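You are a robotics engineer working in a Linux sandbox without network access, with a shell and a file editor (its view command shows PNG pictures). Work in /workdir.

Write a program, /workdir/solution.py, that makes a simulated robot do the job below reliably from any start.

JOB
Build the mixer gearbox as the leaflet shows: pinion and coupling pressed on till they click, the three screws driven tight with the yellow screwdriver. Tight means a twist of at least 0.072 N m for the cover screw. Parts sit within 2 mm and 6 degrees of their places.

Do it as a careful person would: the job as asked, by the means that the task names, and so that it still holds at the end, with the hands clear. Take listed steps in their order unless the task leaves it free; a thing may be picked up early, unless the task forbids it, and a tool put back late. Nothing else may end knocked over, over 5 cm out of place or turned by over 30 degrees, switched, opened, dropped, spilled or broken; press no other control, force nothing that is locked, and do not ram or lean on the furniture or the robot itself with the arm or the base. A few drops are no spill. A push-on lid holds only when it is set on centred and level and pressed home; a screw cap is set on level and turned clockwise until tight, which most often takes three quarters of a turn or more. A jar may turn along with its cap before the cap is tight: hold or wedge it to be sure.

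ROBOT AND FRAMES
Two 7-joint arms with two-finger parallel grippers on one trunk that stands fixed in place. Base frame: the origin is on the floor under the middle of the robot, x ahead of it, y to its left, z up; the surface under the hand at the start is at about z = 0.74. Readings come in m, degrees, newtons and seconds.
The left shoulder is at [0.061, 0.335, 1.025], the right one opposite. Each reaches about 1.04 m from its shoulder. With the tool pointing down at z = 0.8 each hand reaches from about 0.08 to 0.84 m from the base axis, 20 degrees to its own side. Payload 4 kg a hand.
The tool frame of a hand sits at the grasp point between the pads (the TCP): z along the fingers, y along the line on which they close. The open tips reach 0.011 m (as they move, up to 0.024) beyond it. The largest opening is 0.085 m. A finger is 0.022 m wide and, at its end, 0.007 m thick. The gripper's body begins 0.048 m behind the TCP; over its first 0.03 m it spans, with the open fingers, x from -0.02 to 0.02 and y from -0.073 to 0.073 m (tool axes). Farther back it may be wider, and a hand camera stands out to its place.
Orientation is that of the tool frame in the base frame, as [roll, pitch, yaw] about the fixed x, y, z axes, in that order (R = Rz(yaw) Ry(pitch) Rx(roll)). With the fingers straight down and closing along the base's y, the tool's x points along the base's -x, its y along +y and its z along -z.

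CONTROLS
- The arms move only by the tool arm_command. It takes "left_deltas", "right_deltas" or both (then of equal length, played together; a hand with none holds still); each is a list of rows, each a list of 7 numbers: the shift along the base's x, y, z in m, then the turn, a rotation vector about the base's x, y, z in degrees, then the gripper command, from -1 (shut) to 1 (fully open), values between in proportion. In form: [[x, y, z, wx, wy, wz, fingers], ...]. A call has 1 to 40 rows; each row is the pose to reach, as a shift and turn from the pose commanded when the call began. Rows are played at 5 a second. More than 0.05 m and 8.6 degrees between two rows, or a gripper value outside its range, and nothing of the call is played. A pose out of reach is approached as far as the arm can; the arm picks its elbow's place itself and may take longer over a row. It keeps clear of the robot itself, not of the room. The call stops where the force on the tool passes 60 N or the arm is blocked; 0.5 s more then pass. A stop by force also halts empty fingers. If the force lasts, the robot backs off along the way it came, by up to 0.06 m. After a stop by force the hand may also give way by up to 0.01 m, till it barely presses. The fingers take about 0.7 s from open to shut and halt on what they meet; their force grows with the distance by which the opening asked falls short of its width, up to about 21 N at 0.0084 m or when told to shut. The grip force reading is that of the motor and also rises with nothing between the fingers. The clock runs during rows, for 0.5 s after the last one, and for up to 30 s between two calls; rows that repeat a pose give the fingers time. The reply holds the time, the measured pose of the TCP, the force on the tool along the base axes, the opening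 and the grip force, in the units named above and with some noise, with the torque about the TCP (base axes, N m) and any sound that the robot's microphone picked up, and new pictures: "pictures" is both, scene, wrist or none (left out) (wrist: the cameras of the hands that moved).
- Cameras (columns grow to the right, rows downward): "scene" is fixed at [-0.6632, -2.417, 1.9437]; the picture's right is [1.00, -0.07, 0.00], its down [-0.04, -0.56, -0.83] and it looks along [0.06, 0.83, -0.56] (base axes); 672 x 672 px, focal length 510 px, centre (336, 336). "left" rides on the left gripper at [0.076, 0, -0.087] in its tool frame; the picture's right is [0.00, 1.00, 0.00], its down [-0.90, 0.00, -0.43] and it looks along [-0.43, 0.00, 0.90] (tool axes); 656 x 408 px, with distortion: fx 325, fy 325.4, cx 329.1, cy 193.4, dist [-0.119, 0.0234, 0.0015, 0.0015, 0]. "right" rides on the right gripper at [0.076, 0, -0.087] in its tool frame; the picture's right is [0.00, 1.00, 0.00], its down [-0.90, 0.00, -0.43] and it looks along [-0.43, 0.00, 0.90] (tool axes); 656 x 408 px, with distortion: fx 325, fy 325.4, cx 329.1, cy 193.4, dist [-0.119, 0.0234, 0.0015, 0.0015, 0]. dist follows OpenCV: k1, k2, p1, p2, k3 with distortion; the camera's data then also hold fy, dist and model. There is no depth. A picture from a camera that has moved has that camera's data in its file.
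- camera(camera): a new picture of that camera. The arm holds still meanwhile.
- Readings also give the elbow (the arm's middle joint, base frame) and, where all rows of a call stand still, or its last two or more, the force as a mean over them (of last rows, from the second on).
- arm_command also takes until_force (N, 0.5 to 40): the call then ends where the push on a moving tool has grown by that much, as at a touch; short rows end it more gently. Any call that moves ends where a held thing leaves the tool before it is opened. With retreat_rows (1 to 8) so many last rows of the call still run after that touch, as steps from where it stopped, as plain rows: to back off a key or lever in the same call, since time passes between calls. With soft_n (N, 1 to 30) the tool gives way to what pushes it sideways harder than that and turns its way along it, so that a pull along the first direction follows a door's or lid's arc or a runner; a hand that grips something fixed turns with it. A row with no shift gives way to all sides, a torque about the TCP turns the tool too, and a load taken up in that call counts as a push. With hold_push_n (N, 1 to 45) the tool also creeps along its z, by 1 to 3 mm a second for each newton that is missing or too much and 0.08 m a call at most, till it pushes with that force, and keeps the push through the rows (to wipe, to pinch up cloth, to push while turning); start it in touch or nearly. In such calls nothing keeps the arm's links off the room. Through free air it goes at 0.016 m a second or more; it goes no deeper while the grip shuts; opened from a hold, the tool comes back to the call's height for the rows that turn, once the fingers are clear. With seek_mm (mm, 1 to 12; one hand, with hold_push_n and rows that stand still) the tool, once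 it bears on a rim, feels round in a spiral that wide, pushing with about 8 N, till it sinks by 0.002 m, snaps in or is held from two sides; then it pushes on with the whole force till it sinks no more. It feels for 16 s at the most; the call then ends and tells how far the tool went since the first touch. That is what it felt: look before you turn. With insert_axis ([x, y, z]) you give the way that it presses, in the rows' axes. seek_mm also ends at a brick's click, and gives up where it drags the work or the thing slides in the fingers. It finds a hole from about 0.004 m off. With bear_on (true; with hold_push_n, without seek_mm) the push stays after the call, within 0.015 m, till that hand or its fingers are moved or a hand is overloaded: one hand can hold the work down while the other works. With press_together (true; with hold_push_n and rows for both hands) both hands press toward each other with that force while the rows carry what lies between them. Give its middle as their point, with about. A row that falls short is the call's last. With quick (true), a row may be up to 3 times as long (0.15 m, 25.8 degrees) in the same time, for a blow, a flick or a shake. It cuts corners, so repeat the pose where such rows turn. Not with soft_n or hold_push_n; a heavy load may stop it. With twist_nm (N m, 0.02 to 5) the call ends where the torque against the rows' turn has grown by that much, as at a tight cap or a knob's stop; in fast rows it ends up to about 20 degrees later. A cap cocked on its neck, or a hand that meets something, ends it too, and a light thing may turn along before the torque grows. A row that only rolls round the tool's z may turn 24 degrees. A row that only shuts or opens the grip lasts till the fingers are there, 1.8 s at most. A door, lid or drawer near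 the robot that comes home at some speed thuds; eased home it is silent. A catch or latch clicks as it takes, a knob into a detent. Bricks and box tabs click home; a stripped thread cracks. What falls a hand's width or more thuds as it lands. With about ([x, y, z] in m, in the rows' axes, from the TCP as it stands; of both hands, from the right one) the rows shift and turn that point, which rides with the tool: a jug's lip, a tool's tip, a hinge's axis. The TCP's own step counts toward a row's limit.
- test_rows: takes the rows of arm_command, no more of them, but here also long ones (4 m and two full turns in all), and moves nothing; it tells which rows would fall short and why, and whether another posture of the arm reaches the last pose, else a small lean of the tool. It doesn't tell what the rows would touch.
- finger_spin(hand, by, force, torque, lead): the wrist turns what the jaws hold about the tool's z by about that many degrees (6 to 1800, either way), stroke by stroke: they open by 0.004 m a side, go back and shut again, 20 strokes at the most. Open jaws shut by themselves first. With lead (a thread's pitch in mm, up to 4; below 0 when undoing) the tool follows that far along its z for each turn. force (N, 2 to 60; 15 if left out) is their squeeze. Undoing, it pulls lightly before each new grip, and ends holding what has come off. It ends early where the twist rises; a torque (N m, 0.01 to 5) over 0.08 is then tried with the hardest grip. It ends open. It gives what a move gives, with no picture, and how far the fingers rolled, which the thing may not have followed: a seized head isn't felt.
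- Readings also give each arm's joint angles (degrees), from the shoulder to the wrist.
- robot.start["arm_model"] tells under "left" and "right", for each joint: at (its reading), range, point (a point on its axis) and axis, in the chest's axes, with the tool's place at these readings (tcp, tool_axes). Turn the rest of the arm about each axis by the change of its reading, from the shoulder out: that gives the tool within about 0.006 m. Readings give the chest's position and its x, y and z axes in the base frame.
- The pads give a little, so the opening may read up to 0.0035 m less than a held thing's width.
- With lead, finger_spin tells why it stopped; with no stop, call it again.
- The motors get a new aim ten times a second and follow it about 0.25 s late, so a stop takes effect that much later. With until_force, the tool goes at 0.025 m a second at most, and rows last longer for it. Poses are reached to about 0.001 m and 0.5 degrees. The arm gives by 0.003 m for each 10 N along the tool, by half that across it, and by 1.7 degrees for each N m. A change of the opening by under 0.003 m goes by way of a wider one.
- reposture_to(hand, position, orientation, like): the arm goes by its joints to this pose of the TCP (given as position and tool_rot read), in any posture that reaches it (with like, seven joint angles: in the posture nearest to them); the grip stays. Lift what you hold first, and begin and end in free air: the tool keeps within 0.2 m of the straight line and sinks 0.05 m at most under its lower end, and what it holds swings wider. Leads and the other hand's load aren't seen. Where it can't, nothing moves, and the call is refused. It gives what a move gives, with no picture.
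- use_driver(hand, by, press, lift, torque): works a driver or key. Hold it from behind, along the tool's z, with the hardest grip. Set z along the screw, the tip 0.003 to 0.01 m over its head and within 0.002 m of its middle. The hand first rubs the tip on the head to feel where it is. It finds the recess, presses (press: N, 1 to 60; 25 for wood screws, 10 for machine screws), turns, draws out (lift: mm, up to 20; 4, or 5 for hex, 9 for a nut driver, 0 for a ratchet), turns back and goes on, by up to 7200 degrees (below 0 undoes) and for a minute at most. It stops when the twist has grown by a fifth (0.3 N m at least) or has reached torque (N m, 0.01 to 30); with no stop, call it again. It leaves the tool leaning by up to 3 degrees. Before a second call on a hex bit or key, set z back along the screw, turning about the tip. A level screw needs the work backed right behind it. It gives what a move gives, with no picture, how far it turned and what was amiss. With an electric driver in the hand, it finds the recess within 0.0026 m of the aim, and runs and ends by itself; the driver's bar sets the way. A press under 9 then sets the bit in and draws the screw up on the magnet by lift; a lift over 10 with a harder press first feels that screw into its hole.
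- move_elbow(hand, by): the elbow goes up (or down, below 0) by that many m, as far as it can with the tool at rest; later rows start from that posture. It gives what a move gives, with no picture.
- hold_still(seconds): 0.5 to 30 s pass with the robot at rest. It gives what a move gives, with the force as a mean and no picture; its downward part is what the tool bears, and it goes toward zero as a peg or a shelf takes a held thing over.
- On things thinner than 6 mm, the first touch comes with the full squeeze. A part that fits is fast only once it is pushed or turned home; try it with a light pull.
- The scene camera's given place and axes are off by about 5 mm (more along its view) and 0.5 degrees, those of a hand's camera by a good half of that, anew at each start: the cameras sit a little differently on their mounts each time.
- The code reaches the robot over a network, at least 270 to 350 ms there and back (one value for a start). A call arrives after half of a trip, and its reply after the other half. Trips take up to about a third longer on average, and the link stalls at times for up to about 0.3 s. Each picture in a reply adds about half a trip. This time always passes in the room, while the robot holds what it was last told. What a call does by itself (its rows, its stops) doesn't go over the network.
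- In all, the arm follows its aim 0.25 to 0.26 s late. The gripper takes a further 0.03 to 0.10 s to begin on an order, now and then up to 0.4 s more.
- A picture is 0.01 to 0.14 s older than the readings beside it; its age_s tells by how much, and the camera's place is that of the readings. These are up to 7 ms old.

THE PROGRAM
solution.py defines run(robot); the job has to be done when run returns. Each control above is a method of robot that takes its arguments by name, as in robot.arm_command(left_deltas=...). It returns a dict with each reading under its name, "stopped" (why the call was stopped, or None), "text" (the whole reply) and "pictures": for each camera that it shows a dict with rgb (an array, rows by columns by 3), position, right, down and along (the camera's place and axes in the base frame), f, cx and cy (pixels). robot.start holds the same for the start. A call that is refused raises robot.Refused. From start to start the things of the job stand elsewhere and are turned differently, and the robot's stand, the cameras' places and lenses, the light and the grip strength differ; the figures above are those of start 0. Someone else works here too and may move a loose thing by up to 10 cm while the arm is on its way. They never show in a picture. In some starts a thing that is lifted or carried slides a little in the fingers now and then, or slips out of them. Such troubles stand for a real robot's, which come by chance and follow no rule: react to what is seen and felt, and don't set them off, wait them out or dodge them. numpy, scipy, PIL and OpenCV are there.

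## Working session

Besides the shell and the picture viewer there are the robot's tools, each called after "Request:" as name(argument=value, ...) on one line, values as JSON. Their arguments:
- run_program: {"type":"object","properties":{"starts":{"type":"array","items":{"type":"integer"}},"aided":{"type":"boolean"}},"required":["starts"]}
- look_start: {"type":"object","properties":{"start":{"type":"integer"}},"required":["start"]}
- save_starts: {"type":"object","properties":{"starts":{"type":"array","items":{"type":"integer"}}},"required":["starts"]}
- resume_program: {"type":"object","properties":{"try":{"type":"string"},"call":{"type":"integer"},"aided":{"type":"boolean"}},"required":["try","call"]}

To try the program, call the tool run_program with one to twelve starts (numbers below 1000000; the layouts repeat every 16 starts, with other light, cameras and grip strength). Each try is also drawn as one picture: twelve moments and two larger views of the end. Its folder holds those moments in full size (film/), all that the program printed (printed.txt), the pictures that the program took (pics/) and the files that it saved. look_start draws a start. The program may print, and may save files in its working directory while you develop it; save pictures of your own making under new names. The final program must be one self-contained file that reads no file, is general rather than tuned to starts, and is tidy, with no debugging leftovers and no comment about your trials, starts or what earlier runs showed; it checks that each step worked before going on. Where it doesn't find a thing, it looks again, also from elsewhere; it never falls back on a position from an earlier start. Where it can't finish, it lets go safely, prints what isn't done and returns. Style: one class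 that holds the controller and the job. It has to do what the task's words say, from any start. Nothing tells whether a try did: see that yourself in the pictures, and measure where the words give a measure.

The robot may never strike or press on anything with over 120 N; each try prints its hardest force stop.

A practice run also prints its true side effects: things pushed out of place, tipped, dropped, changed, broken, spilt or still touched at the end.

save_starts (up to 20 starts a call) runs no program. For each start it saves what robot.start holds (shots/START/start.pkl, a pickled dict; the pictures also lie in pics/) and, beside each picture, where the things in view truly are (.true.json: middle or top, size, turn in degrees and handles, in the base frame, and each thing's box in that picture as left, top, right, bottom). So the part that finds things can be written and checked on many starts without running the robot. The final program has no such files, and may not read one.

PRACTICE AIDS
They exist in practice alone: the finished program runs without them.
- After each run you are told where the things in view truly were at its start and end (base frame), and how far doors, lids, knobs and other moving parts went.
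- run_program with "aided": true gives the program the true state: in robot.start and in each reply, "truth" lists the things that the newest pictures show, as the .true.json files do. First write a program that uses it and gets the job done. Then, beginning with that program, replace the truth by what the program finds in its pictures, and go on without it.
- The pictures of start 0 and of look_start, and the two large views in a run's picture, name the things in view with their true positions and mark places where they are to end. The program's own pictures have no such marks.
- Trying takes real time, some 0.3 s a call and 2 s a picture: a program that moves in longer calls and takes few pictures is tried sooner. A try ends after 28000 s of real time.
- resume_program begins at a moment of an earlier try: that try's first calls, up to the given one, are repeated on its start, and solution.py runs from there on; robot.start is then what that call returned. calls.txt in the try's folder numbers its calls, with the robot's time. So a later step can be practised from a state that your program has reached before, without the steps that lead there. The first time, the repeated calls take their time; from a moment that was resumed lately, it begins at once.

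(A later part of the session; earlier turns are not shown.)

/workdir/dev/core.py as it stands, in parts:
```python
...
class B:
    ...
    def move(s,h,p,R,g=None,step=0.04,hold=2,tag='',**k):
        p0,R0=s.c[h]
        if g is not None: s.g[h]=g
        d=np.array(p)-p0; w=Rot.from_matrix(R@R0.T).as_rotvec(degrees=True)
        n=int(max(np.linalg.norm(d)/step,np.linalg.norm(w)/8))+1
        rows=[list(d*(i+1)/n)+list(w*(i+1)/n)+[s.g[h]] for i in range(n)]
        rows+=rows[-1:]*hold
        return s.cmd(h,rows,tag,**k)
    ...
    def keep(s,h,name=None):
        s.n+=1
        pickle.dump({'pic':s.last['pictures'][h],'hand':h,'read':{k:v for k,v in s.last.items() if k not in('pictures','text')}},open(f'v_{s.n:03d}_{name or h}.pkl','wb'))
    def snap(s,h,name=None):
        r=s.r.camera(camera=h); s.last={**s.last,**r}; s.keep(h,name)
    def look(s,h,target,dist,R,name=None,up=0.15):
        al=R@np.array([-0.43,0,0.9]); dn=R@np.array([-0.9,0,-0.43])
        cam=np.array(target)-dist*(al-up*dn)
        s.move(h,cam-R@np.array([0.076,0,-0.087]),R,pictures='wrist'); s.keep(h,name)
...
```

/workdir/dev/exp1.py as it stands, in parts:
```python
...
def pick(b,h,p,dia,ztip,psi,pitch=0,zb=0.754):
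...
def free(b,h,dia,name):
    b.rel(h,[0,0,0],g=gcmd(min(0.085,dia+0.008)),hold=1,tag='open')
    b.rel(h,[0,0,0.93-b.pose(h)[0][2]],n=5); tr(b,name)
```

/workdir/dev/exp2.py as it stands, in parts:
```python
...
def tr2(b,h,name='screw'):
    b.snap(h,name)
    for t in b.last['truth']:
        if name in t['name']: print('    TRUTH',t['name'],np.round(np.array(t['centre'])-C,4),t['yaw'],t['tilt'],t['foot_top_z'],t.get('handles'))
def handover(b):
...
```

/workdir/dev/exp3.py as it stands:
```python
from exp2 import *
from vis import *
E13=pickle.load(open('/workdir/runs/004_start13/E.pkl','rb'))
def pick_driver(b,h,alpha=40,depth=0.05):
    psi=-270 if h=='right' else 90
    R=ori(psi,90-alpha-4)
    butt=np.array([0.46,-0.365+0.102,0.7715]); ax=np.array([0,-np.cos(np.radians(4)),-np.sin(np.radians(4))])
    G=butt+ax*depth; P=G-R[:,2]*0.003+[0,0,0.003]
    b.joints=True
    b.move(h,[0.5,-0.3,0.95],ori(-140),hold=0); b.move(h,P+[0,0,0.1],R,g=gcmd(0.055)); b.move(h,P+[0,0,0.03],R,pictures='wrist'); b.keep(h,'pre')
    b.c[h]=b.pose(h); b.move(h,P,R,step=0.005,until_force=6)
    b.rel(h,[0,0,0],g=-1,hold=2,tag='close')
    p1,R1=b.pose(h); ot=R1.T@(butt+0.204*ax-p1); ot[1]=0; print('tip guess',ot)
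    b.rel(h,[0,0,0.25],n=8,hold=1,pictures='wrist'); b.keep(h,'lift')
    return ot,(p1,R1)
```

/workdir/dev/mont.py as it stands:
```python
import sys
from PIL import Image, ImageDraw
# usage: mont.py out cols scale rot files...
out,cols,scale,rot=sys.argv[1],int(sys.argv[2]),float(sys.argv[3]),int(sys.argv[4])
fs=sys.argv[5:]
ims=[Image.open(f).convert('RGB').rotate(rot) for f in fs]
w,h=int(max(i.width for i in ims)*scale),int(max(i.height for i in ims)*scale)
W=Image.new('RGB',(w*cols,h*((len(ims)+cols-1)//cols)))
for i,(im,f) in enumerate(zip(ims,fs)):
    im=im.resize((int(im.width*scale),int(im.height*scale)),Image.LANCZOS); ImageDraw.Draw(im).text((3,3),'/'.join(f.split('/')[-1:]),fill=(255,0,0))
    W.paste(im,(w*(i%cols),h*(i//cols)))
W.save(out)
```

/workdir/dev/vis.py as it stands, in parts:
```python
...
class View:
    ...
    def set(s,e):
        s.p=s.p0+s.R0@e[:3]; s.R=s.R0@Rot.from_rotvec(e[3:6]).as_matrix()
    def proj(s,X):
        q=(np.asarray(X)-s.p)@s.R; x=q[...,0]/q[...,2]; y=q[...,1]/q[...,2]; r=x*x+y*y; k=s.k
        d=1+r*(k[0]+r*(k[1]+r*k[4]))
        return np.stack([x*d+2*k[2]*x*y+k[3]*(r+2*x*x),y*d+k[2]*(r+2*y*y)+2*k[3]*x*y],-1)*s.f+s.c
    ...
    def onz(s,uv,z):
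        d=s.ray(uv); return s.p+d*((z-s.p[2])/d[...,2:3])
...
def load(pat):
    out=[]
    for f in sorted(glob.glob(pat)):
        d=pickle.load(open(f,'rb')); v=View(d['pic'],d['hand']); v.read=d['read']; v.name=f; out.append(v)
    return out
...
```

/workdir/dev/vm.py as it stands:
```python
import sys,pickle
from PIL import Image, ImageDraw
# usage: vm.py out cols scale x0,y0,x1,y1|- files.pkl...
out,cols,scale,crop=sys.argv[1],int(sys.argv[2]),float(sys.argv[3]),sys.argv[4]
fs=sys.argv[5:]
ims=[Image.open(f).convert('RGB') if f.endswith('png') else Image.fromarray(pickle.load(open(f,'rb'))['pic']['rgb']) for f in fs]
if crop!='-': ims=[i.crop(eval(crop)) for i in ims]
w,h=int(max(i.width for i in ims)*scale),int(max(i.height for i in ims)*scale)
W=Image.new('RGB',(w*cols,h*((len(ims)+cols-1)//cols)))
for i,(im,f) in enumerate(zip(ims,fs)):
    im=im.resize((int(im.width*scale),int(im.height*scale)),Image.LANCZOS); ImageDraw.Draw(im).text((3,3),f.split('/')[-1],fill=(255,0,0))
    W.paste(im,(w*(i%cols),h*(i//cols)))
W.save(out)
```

Request:
run_program(starts=[13], aided=true)

```text
start 13: the program ran to its end; ended at 60 s after 21 calls; force stops 0; side effects: gear driver is still touched; picture: runs/012_start13/film.png
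truly, at the start (base frame, m): white gear middle [0.41, 0.094, 0.763], turned 37.0 degrees; blue gear middle [0.555, 0.097, 0.767], turned -95.0 degrees; black gear middle [0.49, 0.235, 0.78], turned 20.0 degrees; long bush middle [0.554, 0.226, 0.763], turned -113.0 degrees; short bush middle [0.643, 0.226, 0.759], turned 170.0 degrees; ball bearing middle [0.405, -0.08, 0.759], turned 117.0 degrees; gearbox cover middle [0.619, -0.345, 0.772], turned -84.0 degrees; brass pinion middle [0.716, -0.01, 0.763], turned -41.0 degrees; cover screw middle [0.696, -0.178, 0.763], turned -41.0 degrees; cover screw middle [0.686, -0.035, 0.763], turned 57.0 degrees; cover screw middle [0.502, -0.393, 0.763], turned 146.0 degrees; drive coupling middle [0.409, -0.203, 0.764], turned 40.0 degrees; gear case middle [0.59, -0.1, 0.802], turned -90.0 degrees; cross screwdriver middle [0.46, -0.365, 0.769], turned -90.0 degrees; green work board middle [0.565, -0.1, 0.752], turned -90.0 degrees; leaflet middle [0.858, -0.157, 0.873], turned -87.0 degrees
truly, at the end (base frame, m): white gear middle [0.41, 0.094, 0.763], turned 37.0 degrees; blue gear middle [0.555, 0.097, 0.767], turned -95.0 degrees; black gear middle [0.49, 0.235, 0.78], turned 20.0 degrees; short bush middle [0.643, 0.226, 0.759], turned 170.0 degrees; ball bearing middle [0.405, -0.08, 0.759], turned 117.0 degrees; gearbox cover middle [0.619, -0.345, 0.772], turned -84.0 degrees; brass pinion middle [0.716, -0.01, 0.763], turned -41.0 degrees; cover screw middle [0.696, -0.178, 0.763], turned -41.0 degrees; cover screw middle [0.686, -0.035, 0.763], turned 57.0 degrees; cover screw middle [0.502, -0.393, 0.763], turned 146.0 degrees; drive coupling middle [0.409, -0.203, 0.764], turned 40.0 degrees;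 cross screwdriver middle [0.467, -0.1, 0.974], turned 151.0 degrees; gear case middle [0.59, -0.1, 0.802], turned -90.0 degrees; green work board middle [0.565, -0.1, 0.752], turned -90.0 degrees; leaflet middle [0.858, -0.157, 0.873], turned -87.0 degrees
8] [-180.0, -46.0, -90.0] F [0.0, 0.1, -0.4] T [0.07, -0.03, 0.0] w 0.0332 22.0 stop  [] q [67.6, 37.5, 60.2, 94.3, 13.7, 75.2, -105.2] el [0.1685, -0.0949, 1.3561]
 t 25.8 rt 17 right [0.4507, -0.252, 1.0811] [179.8, 0.1, 39.9] F [0.08, 0.01, -0.56] T [-0.01, 0.02, -0.01] w 0.0332 21.9 stop  [] q [40.6, 13.1, 37.8, 87.4, -7.8, 82.2, 37.4] el [0.137, -0.2699, 1.4315]
every row is in reach
every row is in reach
every row is in reach
 t 30.4 rt 22 right [0.4664, -0.0929, 1.0296] [180.0, 39.9, 120.1] F [0.49, 0.46, -0.8] T [0.02, 0.01, 0.05] w 0.0332 21.5 stop  [] q [66.7, 32.2, 22.7, 81.0, 26.6, 81.9, 67.4] el [0.1544, -0.1286, 1.3797]
 t 33.0 rt 24 right [0.4601, -0.0999, 1.0288] [179.7, 40.0, 165.0] F [-0.03, -0.28, -1.09] T [-0.03, 0.01, -0.06] w 0.0332 21.7 stop  [] q [66.4, 11.6, 15.7, 111.6, 45.9, 49.1, 85.1] el [0.1013, -0.2515, 1.4367]
 t 37.8 rt 28 right [0.4619, -0.1061, 1.0285] [180.0, 39.9, -150.2] F [0.18, -0.16, -0.8] T [-0.01, -0.01, -0.01] w 0.0332 21.7 stop  [] q [118.7, -11.9, 81.7, 125.9, 43.3, 20.1, 140.6] el [0.1081, -0.3987, 1.4378]
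 t 40.5 rt 30 right [0.4618, -0.0985, 1.0286] [-180.0, 40.2, 165.1] F [0.16, -0.2, -0.79] T [0.03, 0.04, 0.02] w 0.0332 21.9 stop  [] q [107.4, 22.1, 72.0, 112.4, 19.0, 37.9, 111.1] el [0.0171, -0.168, 1.415]
 t 44.3 rt 32 left [0.4506, 0.2496, 1.0496] [-179.9, 0.1, -30.1] F [0.9, -0.2, -0.7] T [-0.01, 0.02, 0.0] w 0.085 0.0 stop  [] q [5.6, 13.2, -7.6, 90.8, 1.9, 76.1, 16.7] el [0.1527, 0.3266, 1.4355]
 t 48.3 rt 35 left [0.471, 0.1002, 0.9996] [-179.8, 0.0, 89.9] F [-0.4, 0.3, -0.7] T [0.0, -0.03, 0.02] w 0.085 0.0 stop  [] q [35.5, 24.3, 9.8, 84.3, -4.3, 72.0, -115.2] el [0.2081, 0.2319, 1.4093]
 t 50.4 rt 37 left [0.4707, -0.0327, 0.9657] [-179.9, 25.7, 90.3] F [1.53, 3.78, 0.19] T [-0.43, 0.13, -0.06] w 0.085 0.1 stop  [] q [28.6, 27.6, -0.5, 91.5, -28.6, 51.3, -103.1] el [0.2337, 0.2376, 1.3983]
 t 52.7 rt 40 left [0.5013, -0.0442, 0.9634] [179.9, 25.2, 60.0] F [-0.01, 0.05, 0.21] T [-0.01, -0.01, 0.03] w 0.085 0.0 stop  [] q [23.9, 40.5, -6.1, 68.6, -22.3, 72.9, -81.6] el [0.3145, 0.2234, 1.3475]
 t 55.1 rt 42 left [0.4792, -0.0509, 0.9729] [-178.7, 11.6, 90.3] F [12.64, 14.06, -6.66] T [-1.35, 1.03, -0.71] w 0.0848 0.0 stop  [] q [40.6, 33.7, 6.9, 74.8, -15.4, 66.7, -119.7] el [0.2407, 0.1798, 1.3754]
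 t 59.8 rt 45 left [0.4502, 0.2501, 1.0492] [-179.9, 0.0, -30.0] F [-0.36, 0.57, -0.04] T [-0.01, -0.02, 0.01] w 0.085 0.1 stop  [] q [3.8, 13.3, -9.8, 90.9, 2.4, 76.0, 16.2] el [0.1582, 0.3292, 1.435]
```

```bash
cd /workdir; head -9 runs/012_start13/printed.txt | cut -c1-260; python dev/vm.py pics/a.png 3 0.9 - runs/012_start13/v_*.pkl
```

```text
 t 2.8 rt 1 left [0.4005, 0.3987, 1.0504] [180.0, 0.0, -135.1] F [-0.27, 0.43, -0.65] T [0.01, -0.04, 0.03] w 0.085 0.0 stop  []
 t 7.2 rt 3 right [0.5002, -0.3, 0.9499] [-179.8, 0.1, 40.0] F [-1.1, 0.6, -0.1] T [-0.01, -0.01, -0.01] w 0.085 0.0 stop  [] q [-4.6, 24.1, -11.7, 95.1, 5.3, 61.6, 31.3] el [0.2279, -0.3496, 1.4096]
 t 11.9 rt 5 right [0.4598, -0.3105, 0.8738] [-179.9, -46.0, -90.1] F [-0.07, 0.07, 0.13] T [0.02, -0.02, 0.02] w 0.0553 0.1 stop  [] q [62.9, 51.3, 52.1, 103.0, 6.2, 56.8, -112.3] el [0.2209, -0.0368, 1.2832]
 t 13.6 rt 7 right [0.4595, -0.3093, 0.8019] [-179.9, -46.0, -90.0] F [0.04, -0.21, -1.13] T [0.0, 0.02, 0.04] w 0.0553 0.1 stop  [] q [60.9, 59.4, 48.1, 103.7, 2.1, 49.7, -114.9] el [0.2423, -0.0161, 1.2342]
 t 16.2 rt 8 right [0.4597, -0.3114, 0.7757] [180.0, -46.1, -90.0] F [-0.22, 1.11, 4.03] T [-0.05, 0.04, 0.01] w 0.0553 0.2 stop  [] q [59.9, 62.5, 46.7, 103.6, 0.7, 47.2, -115.7] el [0.2526, -0.0077, 1.2145]
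close t 18.3 rt 11 right [0.4607, -0.3099, 0.7781] [180.0, -46.1, -90.0] F [-1.36, 2.62, 9.48] T [0.01, 0.07, 0.0] w 0.0332 21.7 stop  [] q [60.0, 62.3, 46.8, 103.2, 0.8, 47.7, -115.6] el [0.2537, -0.0054, 1.2147]
tip guess [0.09357954 0.         0.1272843 ]
 t 21.0 rt 14 right [0.4592, -0.3124, 1.0238] [-180.0, -46.0, -90.0] F [0.0, 0.1, -0.4] T [0.07, -0.03, 0.0] w 0.0332 22.0 stop  [] q [67.6, 37.5, 60.2, 94.3, 13.7, 75.2, -105.2] el [0.1685, -0.0949, 1.3561]
 t 25.8 rt 17 right [0.4507, -0.252, 1.0811] [179.8, 0.1, 39.9] F [0.08, 0.01, -0.56] T [-0.01, 0.02, -0.01] w 0.0332 21.9 stop  [] q [40.6, 13.1, 37.8, 87.4, -7.8, 82.2, 37.4] el [0.137, -0.2699, 1.4315]
```

View /workdir/pics/a.png

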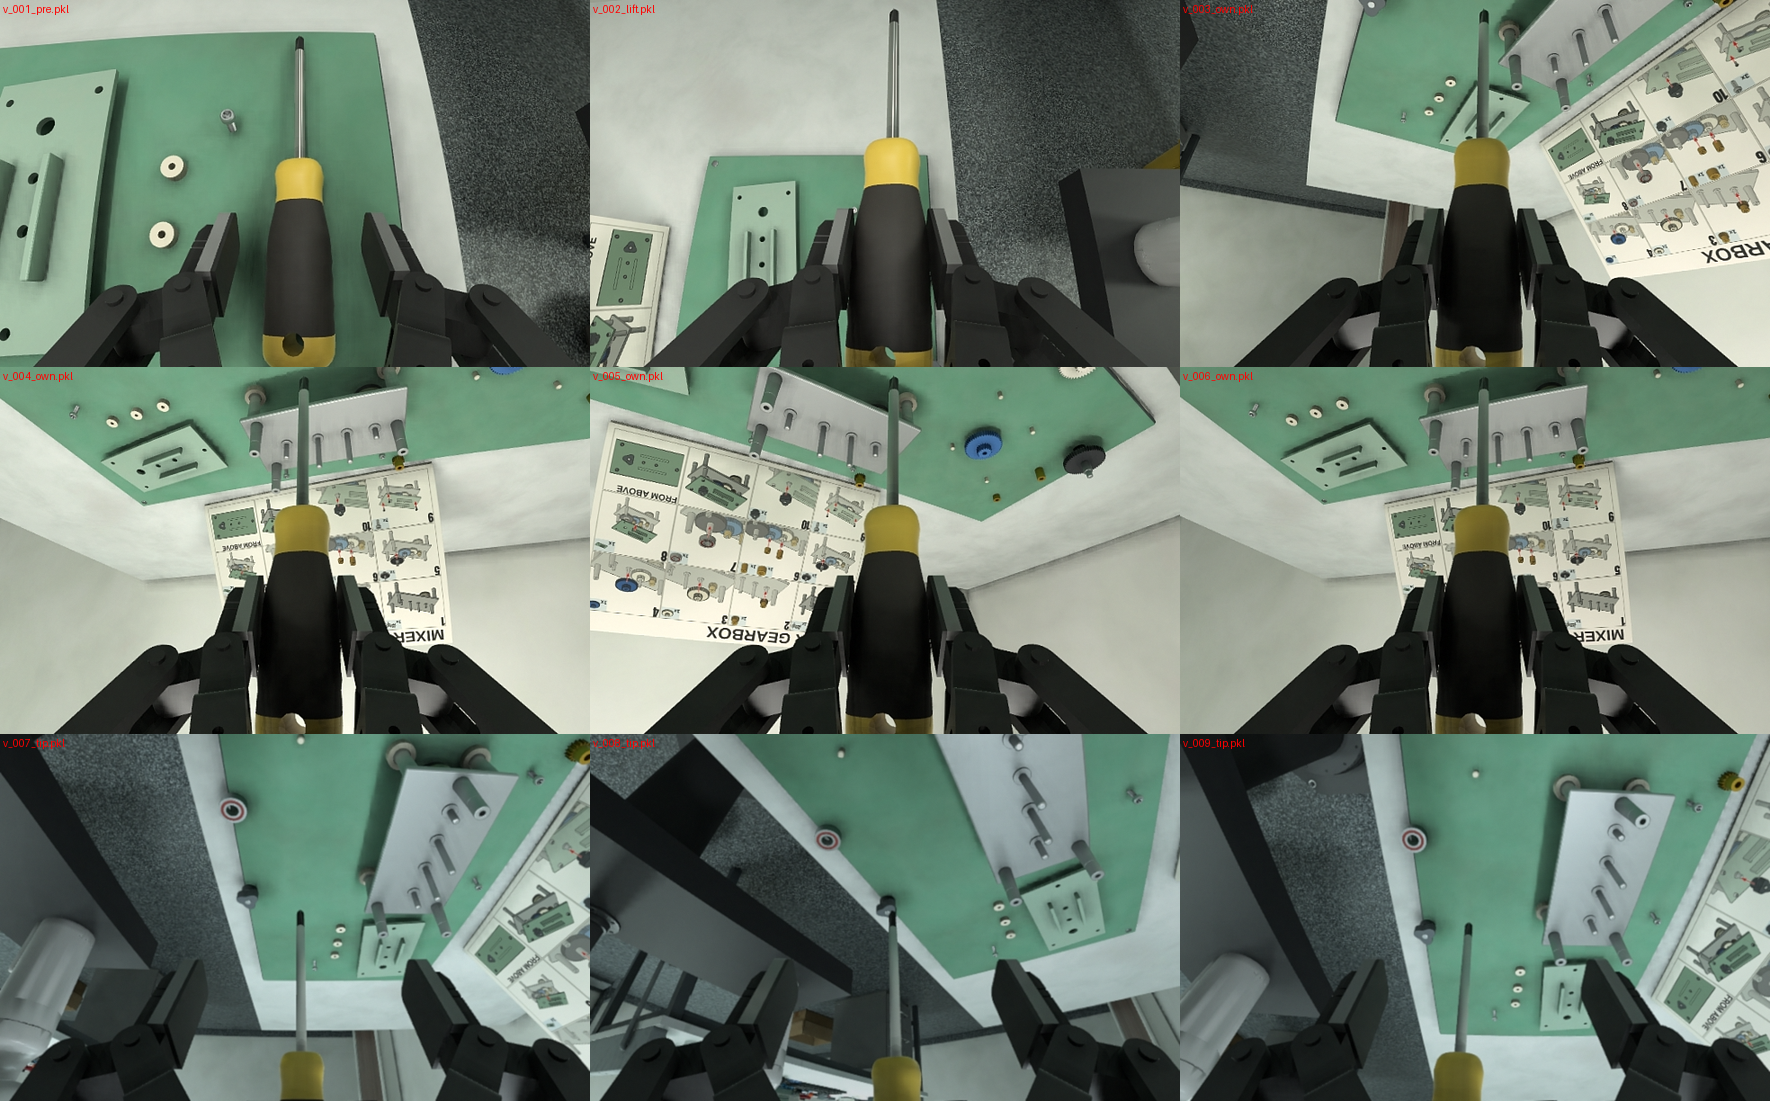

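```bash
cd /workdir; python dev/vm.py pics/a.png 4 6 305,0,365,60 runs/012_start13/v_00[1-4]*.pkl;  python dev/vm.py pics/b.png 3 6 295,180,355,240 runs/012_start13/v_00[7-9]*.pkl; python dev/mont.py pics/c.png 1 1 0 pics/a.png pics/b.png
```

```text
(no output)
```

View /workdir/pics/c.png

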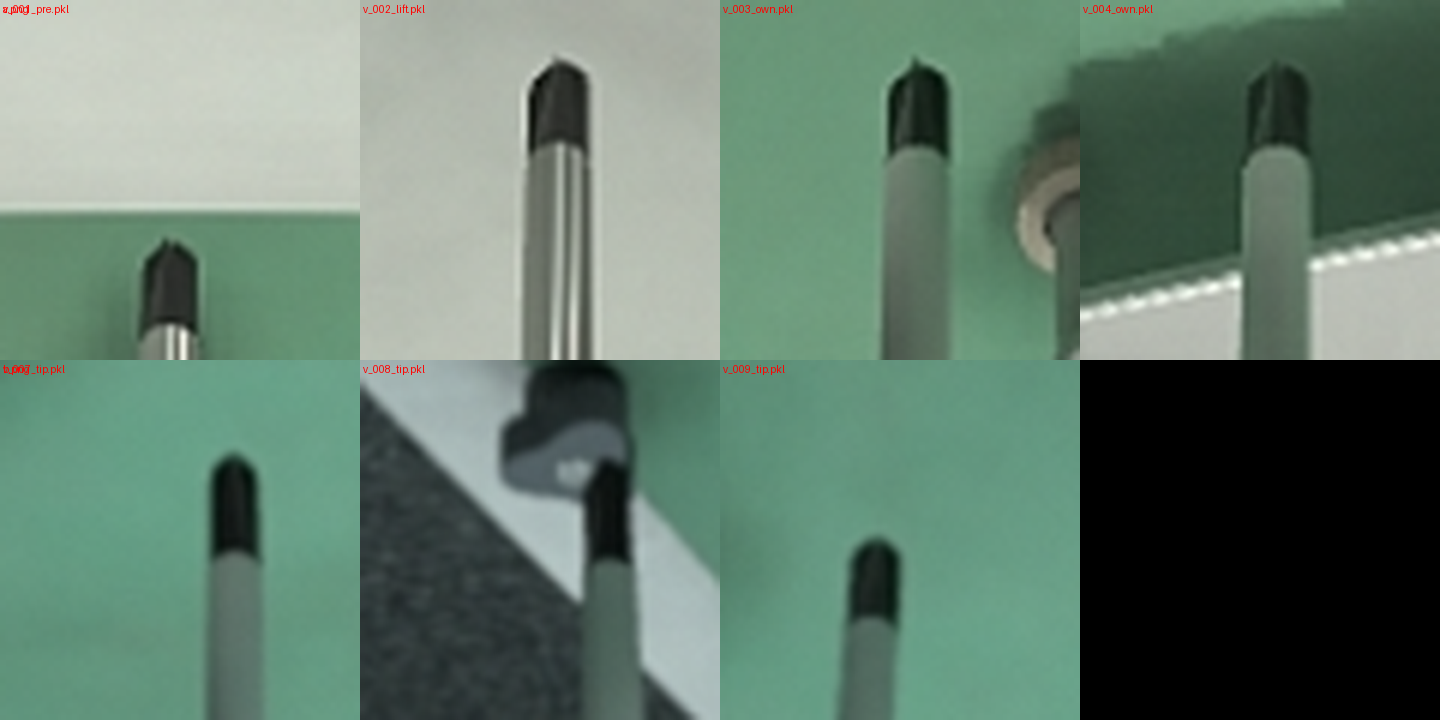

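```bash
cd /workdir; cat > /tmp/t.py <<'E'
import sys; sys.path.insert(0,'dev')
from vis import *
E=pickle.load(open('/workdir/runs/004_start13/E.pkl','rb'))
V=load('runs/012_start13/v_*.pkl')
for v in V: v.set(E[v.hand])
def pose(v,h='right'): return np.array(v.read[h+'_position']),Rot.from_euler('xyz',v.read[h+'_tool_rot'],degrees=True).as_matrix()
def ray(i,uv):
    v=V[i]; p,R=pose(v); d=R.T@v.ray(uv); return R.T@(v.p-p),d/np.linalg.norm(d)
def tri(rs):
    A=sum(np.eye(3)-np.outer(d,d) for c,d in rs); b=sum((np.eye(3)-np.outer(d,d))@c for c,d in rs); X=np.linalg.solve(A,b)
    return X,[round(np.linalg.norm(np.cross(X-c,d))*1000,2) for c,d in rs]
px=lambda x,y,x0,y0:(x0+x/6-.5,y0+y/6-.5)
end=[ray(2,px(915-720,57,305,0)),ray(6,px(234,452-360,295,180)),ray(7,px(608-360,458-360,295,180))]
print(tri(end))
neck=[ray(2,px(918-720,158,305,0)),ray(6,px(235,560-360,295,180)),ray(7,px(609-360,566-360,295,180))]
print(tri(neck))
col=[ray(2,((1482-1180)/.9,158/.9)),ray(6,(301/.9,(1060-734)/.9))]
print(tri(col))
print(V[0].onz(px(168,238,305,0),0.757))
p,R=pose(V[1]);p=np.array([0.4607, -0.3099, 0.7781]); print(p+R@tri(end)[0],p+R@tri(neck)[0])
E
python /tmp/t.py
```

```text
(array([0.0956598 , 0.00245541, 0.12631939]), [np.float64(0.03), np.float64(0.07), np.float64(0.06)])
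(array([0.08580047, 0.00258921, 0.11465994]), [np.float64(0.03), np.float64(0.14), np.float64(0.14)])
(array([0.02482879, 0.00075109, 0.04395538]), [np.float64(1.27), np.float64(1.27)])
[ 0.45894953 -0.47231036  0.757     ]
[ 0.45824459 -0.46721745  0.75916308] [ 0.45811079 -0.45198147  0.76017021]
```

```bash
cd /workdir; cat >> dev/exp3.py <<'E'
def view(b,h):
    return View(b.last['pictures'][h],h,E13[h])
def blob(v,X,win=22):
    u=np.round(v.proj(X)).astype(int); x0,y0=max(u[0]-win,0),max(u[1]-win,0)
    g=v.rgb[y0:u[1]+win,x0:u[0]+win].astype(float).mean(2); m=np.median(g); lo=np.percentile(g,2)
    w=np.clip((lo+0.45*(m-lo)-g)/(0.25*(m-lo))+0.5,0,1)
    n,lab=cv2.connectedComponents((w>0.1).astype(np.uint8)); k=1+np.argmax([w[lab==i].sum() for i in range(1,n)]); w=w*(lab==k)
    Y,Xx=np.indices(g.shape); return np.array([(w*Xx).sum()/w.sum()+x0,(w*Y).sum()/w.sum()+y0]),w.sum()
def tri(rs):
    rs=[(c,d/np.linalg.norm(d)) for c,d in rs]
    A=sum(np.eye(3)-np.outer(d,d) for c,d in rs); bb=sum((np.eye(3)-np.outer(d,d))@c for c,d in rs); X=np.linalg.solve(A,bb)
    return X,[round(float(np.linalg.norm(np.cross(X-c,d)))*1000,2) for c,d in rs]
def prep(b):
    b.move('left',[0.4,0.4,1.05],ori(45))
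    h='right'; b.h=h
    a=np.radians(-84); u=np.array([np.cos(a),np.sin(a),0]); c=np.array([0.619,-0.345,0.764])
    g=c-0.005*u
    off=pick(b,h,g,0.04,0.771,-84,zb=0.764)
    R=ori(-90); P=C+[0,0.005,0.863]-R@off
    b.move(h,[P[0],P[1],0.92],R); b.c[h]=b.pose(h); b.move(h,P,R,step=0.01)
    b.rel(h,[0,0,0],hold=14,hold_push_n=6,tag='push'); tr(b,'cover')
    free(b,h,0.04,'cover')
    for p,xy in [([0.686,-0.035],[0,0.075]),([0.696,-0.178],[0.034,-0.0695]),([0.502,-0.393],[-0.034,-0.0695])]:
        off=pick(b,h,p,0.009,0.7665,-90)
        put(b,h,'screw',off,xy,0.852,-90,6); free(b,h,0.009,'screw')
def screwtruth(b,xy):
    for t in b.last.get('truth',[]):
        if 'cover screw' in t['name'] and np.hypot(*(np.array(t['centre'][:2])-C[:2]-xy))<0.01: return (t['yaw'],t['foot_top_z'],t['tilt'])
E
cat > solution.py <<'E'
import sys; sys.path.insert(0,'/workdir/dev')
from exp3 import *
def run(robot):
    b=B(robot); h='right'; al=36
    prep(b)
    ot,rest=pick_driver(b,h,al)
    ax=np.array([np.sin(np.radians(al)),0,np.cos(np.radians(al))])
    b.move(h,[0.45,-0.25,1.08],ori(-140,0))
    T=np.array([0.47,-0.05,0.88])
    R=ori(-15,-al); b.move(h,T-R@ot,R,pictures='wrist'); b.keep(h,'own'); p,R1=b.pose(h)
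    v=view(b,h); mid=p+R1@(ot-0.0075*ax); u,a=blob(v,mid); rs=[(v.p,v.ray(u))]; print('own',u,a)
    b.move('left',[0.45,0.25,1.05],ori(150),hold=0); b.move('left',[0.5,0.15,1.0],ori(250),hold=0)
    b.look('left',T,0.26,ori(260,-25),'tip',up=0.0); v=view(b,'left'); u,a=blob(v,mid); rs.append((v.p,v.ray(u))); print('left',u,a)
    b.move('left',[0.45,0.35,1.05],ori(150))
    X,e=tri(rs); ot2=R1.T@(X-p)+0.0075*ax; print('TIP',ot,ot2,e); ot=ot2
    def tipat(tag):
        p,R1=b.pose(h); L=b.last
        print('  >',tag,'t',L['time'],'tip',np.round((p+R1@ot-T)*1000,1),'psi %.1f'%np.degrees(np.arctan2(R1[1,1],R1[0,1])-np.pi/2),'F',L[h+'_force'],'Tz',L[h+'_ft_torque'],L['stopped'],screwtruth(b,xy),[l for l in L['text'].split('\n') if 'heard' in l or 'went' in l],flush=True)
    def goto(dz,psi,n=None,**k):
        R=ori(psi,-al); b.move(h,T+[0,0,dz]-R@ot,R,**k)
    xy=np.array([0,0.075]); T=C+[0,0.075,0.860]; p0=30
    goto(0.03,p0+45); 
    T0=T.copy(); T=T0+[0.015,-0.012,0]; goto(0.0,p0+45); goto(-0.02,p0+45,step=0.002,until_force=3,pictures='wrist'); b.keep(h,'touch'); tipat('cover touch'); goto(0.01,p0+45); T=T0
    goto(0.01,p0+45); b.c[h]=b.pose(h); goto(0.003,p0+45,pictures='wrist'); b.keep(h,'over'); tipat('over')
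    b.show=lambda *a,**k:None
    for i in range(36):
        try:
            b.rel(h,[0,0,0],hold=5,hold_push_n=8,insert_axis=[0,0,-1]); tipat('press')
            p,R1=b.pose(h); about=list(R1@ot)
            b.rel(h,[0,0,0],[0,0,-90],n=11,hold_push_n=8,insert_axis=[0,0,-1],about=about,twist_nm=0.09,pictures='wrist' if i<8 or i%4==0 else 'none')
        except robot.Refused as ex:
            print('REFUSED',ex); return
        if i<8: b.keep(h,'stroke')
        tipat('turn%d'%i)
        if b.last['stopped']: 
            b.snap(h,'stop'); tipat('stopped')
        p,R1=b.pose(h); zt=(p+R1@ot-T)[2]
        if zt<-0.012: break
        b.rel(h,[0,0,0.008],hold=1); goto(max(zt+0.006,-0.002),p0+45); tipat('back')
    goto(0.03,p0)
E
```

```text
(no output)
```

Request:
run_program(starts=[13], aided=true)

```text
start 13: the program ran to its end; ended at 163 s after 73 calls; force stops 0; side effects: gear driver is still touched; picture: runs/013_start13/film.png
truly, at the start (base frame, m): white gear middle [0.41, 0.094, 0.763], turned 37.0 degrees; blue gear middle [0.555, 0.097, 0.767], turned -95.0 degrees; black gear middle [0.49, 0.235, 0.78], turned 20.0 degrees; long bush middle [0.554, 0.226, 0.763], turned -113.0 degrees; short bush middle [0.643, 0.226, 0.759], turned 170.0 degrees; ball bearing middle [0.405, -0.08, 0.759], turned 117.0 degrees; gearbox cover middle [0.619, -0.345, 0.772], turned -84.0 degrees; brass pinion middle [0.716, -0.01, 0.763], turned -41.0 degrees; cover screw middle [0.696, -0.178, 0.763], turned -41.0 degrees; cover screw middle [0.686, -0.035, 0.763], turned 57.0 degrees; cover screw middle [0.502, -0.393, 0.763], turned 146.0 degrees; drive coupling middle [0.409, -0.203, 0.764], turned 40.0 degrees; gear case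 middle [0.59, -0.1, 0.802], turned -90.0 degrees; cross screwdriver middle [0.46, -0.365, 0.769], turned -90.0 degrees; green work board middle [0.565, -0.1, 0.752], turned -90.0 degrees; leaflet middle [0.858, -0.157, 0.873], turned -87.0 degrees
truly, at the end (base frame, m): white gear middle [0.41, 0.094, 0.763], turned 37.0 degrees; blue gear middle [0.555, 0.097, 0.767], turned -95.0 degrees; black gear middle [0.49, 0.235, 0.78], turned 20.0 degrees; long bush middle [0.554, 0.226, 0.763], turned -113.0 degrees; short bush middle [0.643, 0.226, 0.759], turned 170.0 degrees; ball bearing middle [0.405, -0.08, 0.759], turned 117.0 degrees; gearbox cover middle [0.661, -0.086, 0.797], turned -94.0 degrees; brass pinion middle [0.716, -0.01, 0.763], turned -41.0 degrees; cover screw middle [0.625, -0.169, 0.851], turned -41.0 degrees; cover screw middle [0.658, -0.01, 0.792], turned 69.0 degrees; cover screw middle [0.557, -0.169, 0.851], turned 151.0 degrees; drive coupling middle [0.409, -0.203, 0.764], turned 40.0 degrees; cross screwdriver middle [0.593, -0.036, 0.981], turned -144.0 degrees; gear case middle [0.59, -0.1, 0.802], turned -90.0 degrees; green work board middle [0.565, -0.1, 0.752], turned -90.0 degrees; leaflet middle [0.858, -0.157, 0.873], turned -87.0 degrees
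, -0.04] w 0.0323 22.5 stop  ['right hand out of reach, approached as far as the arm can: row 12 (row 12: joint 7 at its end (1 is at the shoulder); short by 0.01 m and 6.0 degrees)'] q [-14.1, 81.0, -125.9, 83.4, 86.6, 90.5, 175.6] el [0.4592, -0.4447, 1.0993]
 t 149.6 rt 138 right [0.5894, -0.0351, 1.0361] [179.8, 36.0, -111.1] F [-0.7, 0.1, -1.5] T [-0.02, 0.01, 0.03] w 0.0323 22.1 stop  ['right hand out of reach, approached as far as the arm can: row 1 (row 1: joint 7 at its end (1 is at the shoulder); short by 0.035 m and 6.0 degrees)'] q [-11.9, 83.5, -130.3, 83.5, 90.4, 94.8, 175.3] el [0.4644, -0.4329, 1.0768]
 t 151.4 rt 140 right [0.5916, -0.0375, 1.0292] [179.8, 36.0, -111.0] F [-0.2, 0.0, -0.4] T [-0.05, 0.01, 0.02] w 0.0323 22.1 stop  ['right hand out of reach, approached as far as the arm can: row 5 (row 5: joint 7 at its end (1 is at the shoulder); short by 0.005 m and 1.0 degrees)'] q [-11.0, 85.8, -132.8, 84.1, 93.1, 97.1, 175.6] el [0.4677, -0.426, 1.0616]
  > cover touch t 151.4 tip [-20.6   9.4  21.1] psi 69.1 F [-0.2, 0.0, -0.4] Tz [-0.05, 0.01, 0.02] None None []
 t 152.7 rt 140 right [0.5915, -0.0375, 1.0287] [179.7, 36.0, -111.1] F [0.5, 0.0, -1.7] T [0.0, -0.01, 0.02] w 0.0323 22.2 stop  ['right hand out of reach, approached as far as the arm can: row 1 (row 1: joint 7 at its end (1 is at the shoulder); short by 0.025 m and 6.0 degrees)'] q [-11.0, 85.8, -132.8, 84.1, 93.1, 97.1, 175.6] el [0.4677, -0.426, 1.0616]
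 t 153.8 rt 141 right [0.5915, -0.0375, 1.0288] [179.8, 36.0, -111.1] F [0.2, 0.0, -0.2] T [0.02, 0.0, -0.04] w 0.0323 21.9 stop  ['right hand out of reach, approached as far as the arm can: row 1 (row 1: joint 7 at its end (1 is at the shoulder); short by 0.012 m and 6.0 degrees)'] q [-11.0, 85.8, -132.8, 84.1, 93.1, 97.1, 175.6] el [0.4677, -0.426, 1.0616]
 t 154.8 rt 143 right [0.5915, -0.0375, 1.0288] [179.8, 36.0, -111.1] F [0.0, 0.2, -0.3] T [-0.05, -0.01, 0.04] w 0.0323 21.5 stop  ['right hand out of reach, approached as far as the arm can: row 1 (row 1: joint 7 at its end (1 is at the shoulder); short by 0.02 m and 6.0 degrees)'] q [-11.0, 85.8, -132.8, 84.1, 93.1, 97.1, 175.6] el [0.4677, -0.426, 1.0616]
  > over t 154.8 tip [-5.7 -2.6 20.7] psi 69.0 F [0.0, 0.2, -0.3] Tz [-0.05, -0.01, 0.04] None None []
  > press t 157.1 tip [-6.  -2.   0.3] psi 69.1 F [-0.6, 0.3, -1.4] Tz [-0.03, 0.0, -0.02] None None []
  > turn0 t 160.3 tip [ -5.6  -2.9 -38.3] psi -21.1 F [-0.6, 0.0, -1.4] Tz [0.01, 0.01, 0.01] None None []
```

```bash
cd /workdir; grep -n -A22 'tip guess' runs/013_start13/printed.txt | cut -c1-330
```

```text
92:tip guess [0.08613259 0.         0.13338276]
93- t 120.6 rt 118 right [0.4569, -0.308, 1.0262] [-180.0, -49.9, -90.0] F [-0.4, 1.0, -1.6] T [0.02, -0.04, 0.01] w 0.0323 21.4 stop  [] q [70.6, 41.4, 64.1, 93.9, 12.7, 75.8, -104.2] el [0.1611, -0.0651, 1.3355]
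94- t 125.5 rt 121 right [0.4506, -0.2497, 1.0794] [-179.9, -0.2, 39.9] F [-0.32, -0.1, -0.62] T [0.0, 0.03, 0.0] w 0.0323 21.2 stop  [] q [37.4, 12.7, 33.4, 87.6, -7.2, 81.7, 36.3] el [0.1424, -0.2764, 1.4348]
95- t 130.0 rt 124 right [0.4609, -0.0486, 1.038] [179.7, 36.0, 164.6] F [0.03, 0.01, -1.15] T [0.01, 0.02, 0.0] w 0.0323 22.1 stop  [] q [61.5, 16.0, 7.9, 100.7, 38.6, 55.9, 90.5] el [0.123, -0.23, 1.431]
96-own [349.60661442  44.6521134 ] 76.39620253164553
97- t 133.8 rt 126 left [0.4511, 0.2478, 1.051] [179.8, 0.3, -30.0] F [0.1, 0.8, 0.4] T [-0.02, 0.0, 0.0] w 0.085 0.0 stop  [] q [5.7, 13.5, -7.6, 90.2, 1.7, 76.8, 16.5] el [0.1576, 0.3266, 1.4335]
98- t 137.3 rt 129 left [0.5018, 0.1487, 1.001] [-180.0, 0.2, 70.2] F [0.5, 0.0, 0.3] T [-0.05, -0.01, -0.04] w 0.085 0.0 stop  [] q [27.6, 24.9, 8.5, 82.9, -4.0, 72.4, -88.8] el [0.2189, 0.2535, 1.4056]
99- t 139.4 rt 131 left [0.488, 0.0416, 1.0009] [-180.0, 25.1, 80.0] F [0.15, -0.56, -0.29] T [-0.02, 0.0, 0.0] w 0.085 0.1 stop  [] q [20.8, 26.5, 2.2, 86.0, -28.3, 66.3, -87.5] el [0.2357, 0.2687, 1.4006]
100-left [329.00645848 200.95746568] 87.87402597402598
101- t 143.7 rt 134 left [0.4518, 0.3471, 1.0504] [-180.0, 0.3, -30.2] F [-0.31, 0.39, -0.11] T [-0.02, 0.01, 0.03] w 0.085 0.0 stop  [] q [-8.9, 12.5, -7.9, 91.7, 1.9, 76.2, 30.9] el [0.1478, 0.3474, 1.434]
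102-TIP [0.08613259 0.         0.13338276] [0.08170387 0.00986439 0.12376666] [1.04, 1.04]
103- t 148.3 rt 137 right [0.5893, -0.0353, 1.0374] [179.7, 36.0, -111.1] F [0.2, 0.0, -0.9] T [-0.06, -0.01, -0.04] w 0.0323 22.5 stop  ['right hand out of reach, approached as far as the arm can: row 12 (row 12: joint 7 at its end (1 is at the shoulder); short by 0.01 m and 6.0 degrees)'] q [-14.1, 81.0, -125.9, 83.4, 86.6, 90
104- t 149.6 rt 138 right [0.5894, -0.0351, 1.0361] [179.8, 36.0, -111.1] F [-0.7, 0.1, -1.5] T [-0.02, 0.01, 0.03] w 0.0323 22.1 stop  ['right hand out of reach, approached as far as the arm can: row 1 (row 1: joint 7 at its end (1 is at the shoulder); short by 0.035 m and 6.0 degrees)'] q [-11.9, 83.5, -130.3, 83.5, 90.4, 94.8
105- t 151.4 rt 140 right [0.5916, -0.0375, 1.0292] [179.8, 36.0, -111.0] F [-0.2, 0.0, -0.4] T [-0.05, 0.01, 0.02] w 0.0323 22.1 stop  ['right hand out of reach, approached as far as the arm can: row 5 (row 5: joint 7 at its end (1 is at the shoulder); short by 0.005 m and 1.0 degrees)'] q [-11.0, 85.8, -132.8, 84.1, 93.1, 97.1
106-  > cover touch t 151.4 tip [-20.6   9.4  21.1] psi 69.1 F [-0.2, 0.0, -0.4] Tz [-0.05, 0.01, 0.02] None None []
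107- t 152.7 rt 140 right [0.5915, -0.0375, 1.0287] [179.7, 36.0, -111.1] F [0.5, 0.0, -1.7] T [0.0, -0.01, 0.02] w 0.0323 22.2 stop  ['right hand out of reach, approached as far as the arm can: row 1 (row 1: joint 7 at its end (1 is at the shoulder); short by 0.025 m and 6.0 degrees)'] q [-11.0, 85.8, -132.8, 84.1, 93.1, 97.1, 
108- t 153.8 rt 141 right [0.5915, -0.0375, 1.0288] [179.8, 36.0, -111.1] F [0.2, 0.0, -0.2] T [0.02, 0.0, -0.04] w 0.0323 21.9 stop  ['right hand out of reach, approached as far as the arm can: row 1 (row 1: joint 7 at its end (1 is at the shoulder); short by 0.012 m and 6.0 degrees)'] q [-11.0, 85.8, -132.8, 84.1, 93.1, 97.1, 
109- t 154.8 rt 143 right [0.5915, -0.0375, 1.0288] [179.8, 36.0, -111.1] F [0.0, 0.2, -0.3] T [-0.05, -0.01, 0.04] w 0.0323 21.5 stop  ['right hand out of reach, approached as far as the arm can: row 1 (row 1: joint 7 at its end (1 is at the shoulder); short by 0.02 m and 6.0 degrees)'] q [-11.0, 85.8, -132.8, 84.1, 93.1, 97.1,
110-  > over t 154.8 tip [-5.7 -2.6 20.7] psi 69.0 F [0.0, 0.2, -0.3] Tz [-0.05, -0.01, 0.04] None None []
111-  > press t 157.1 tip [-6.  -2.   0.3] psi 69.1 F [-0.6, 0.3, -1.4] Tz [-0.03, 0.0, -0.02] None None []
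112-  > turn0 t 160.3 tip [ -5.6  -2.9 -38.3] psi -21.1 F [-0.6, 0.0, -1.4] Tz [0.01, 0.01, 0.01] None None []
```

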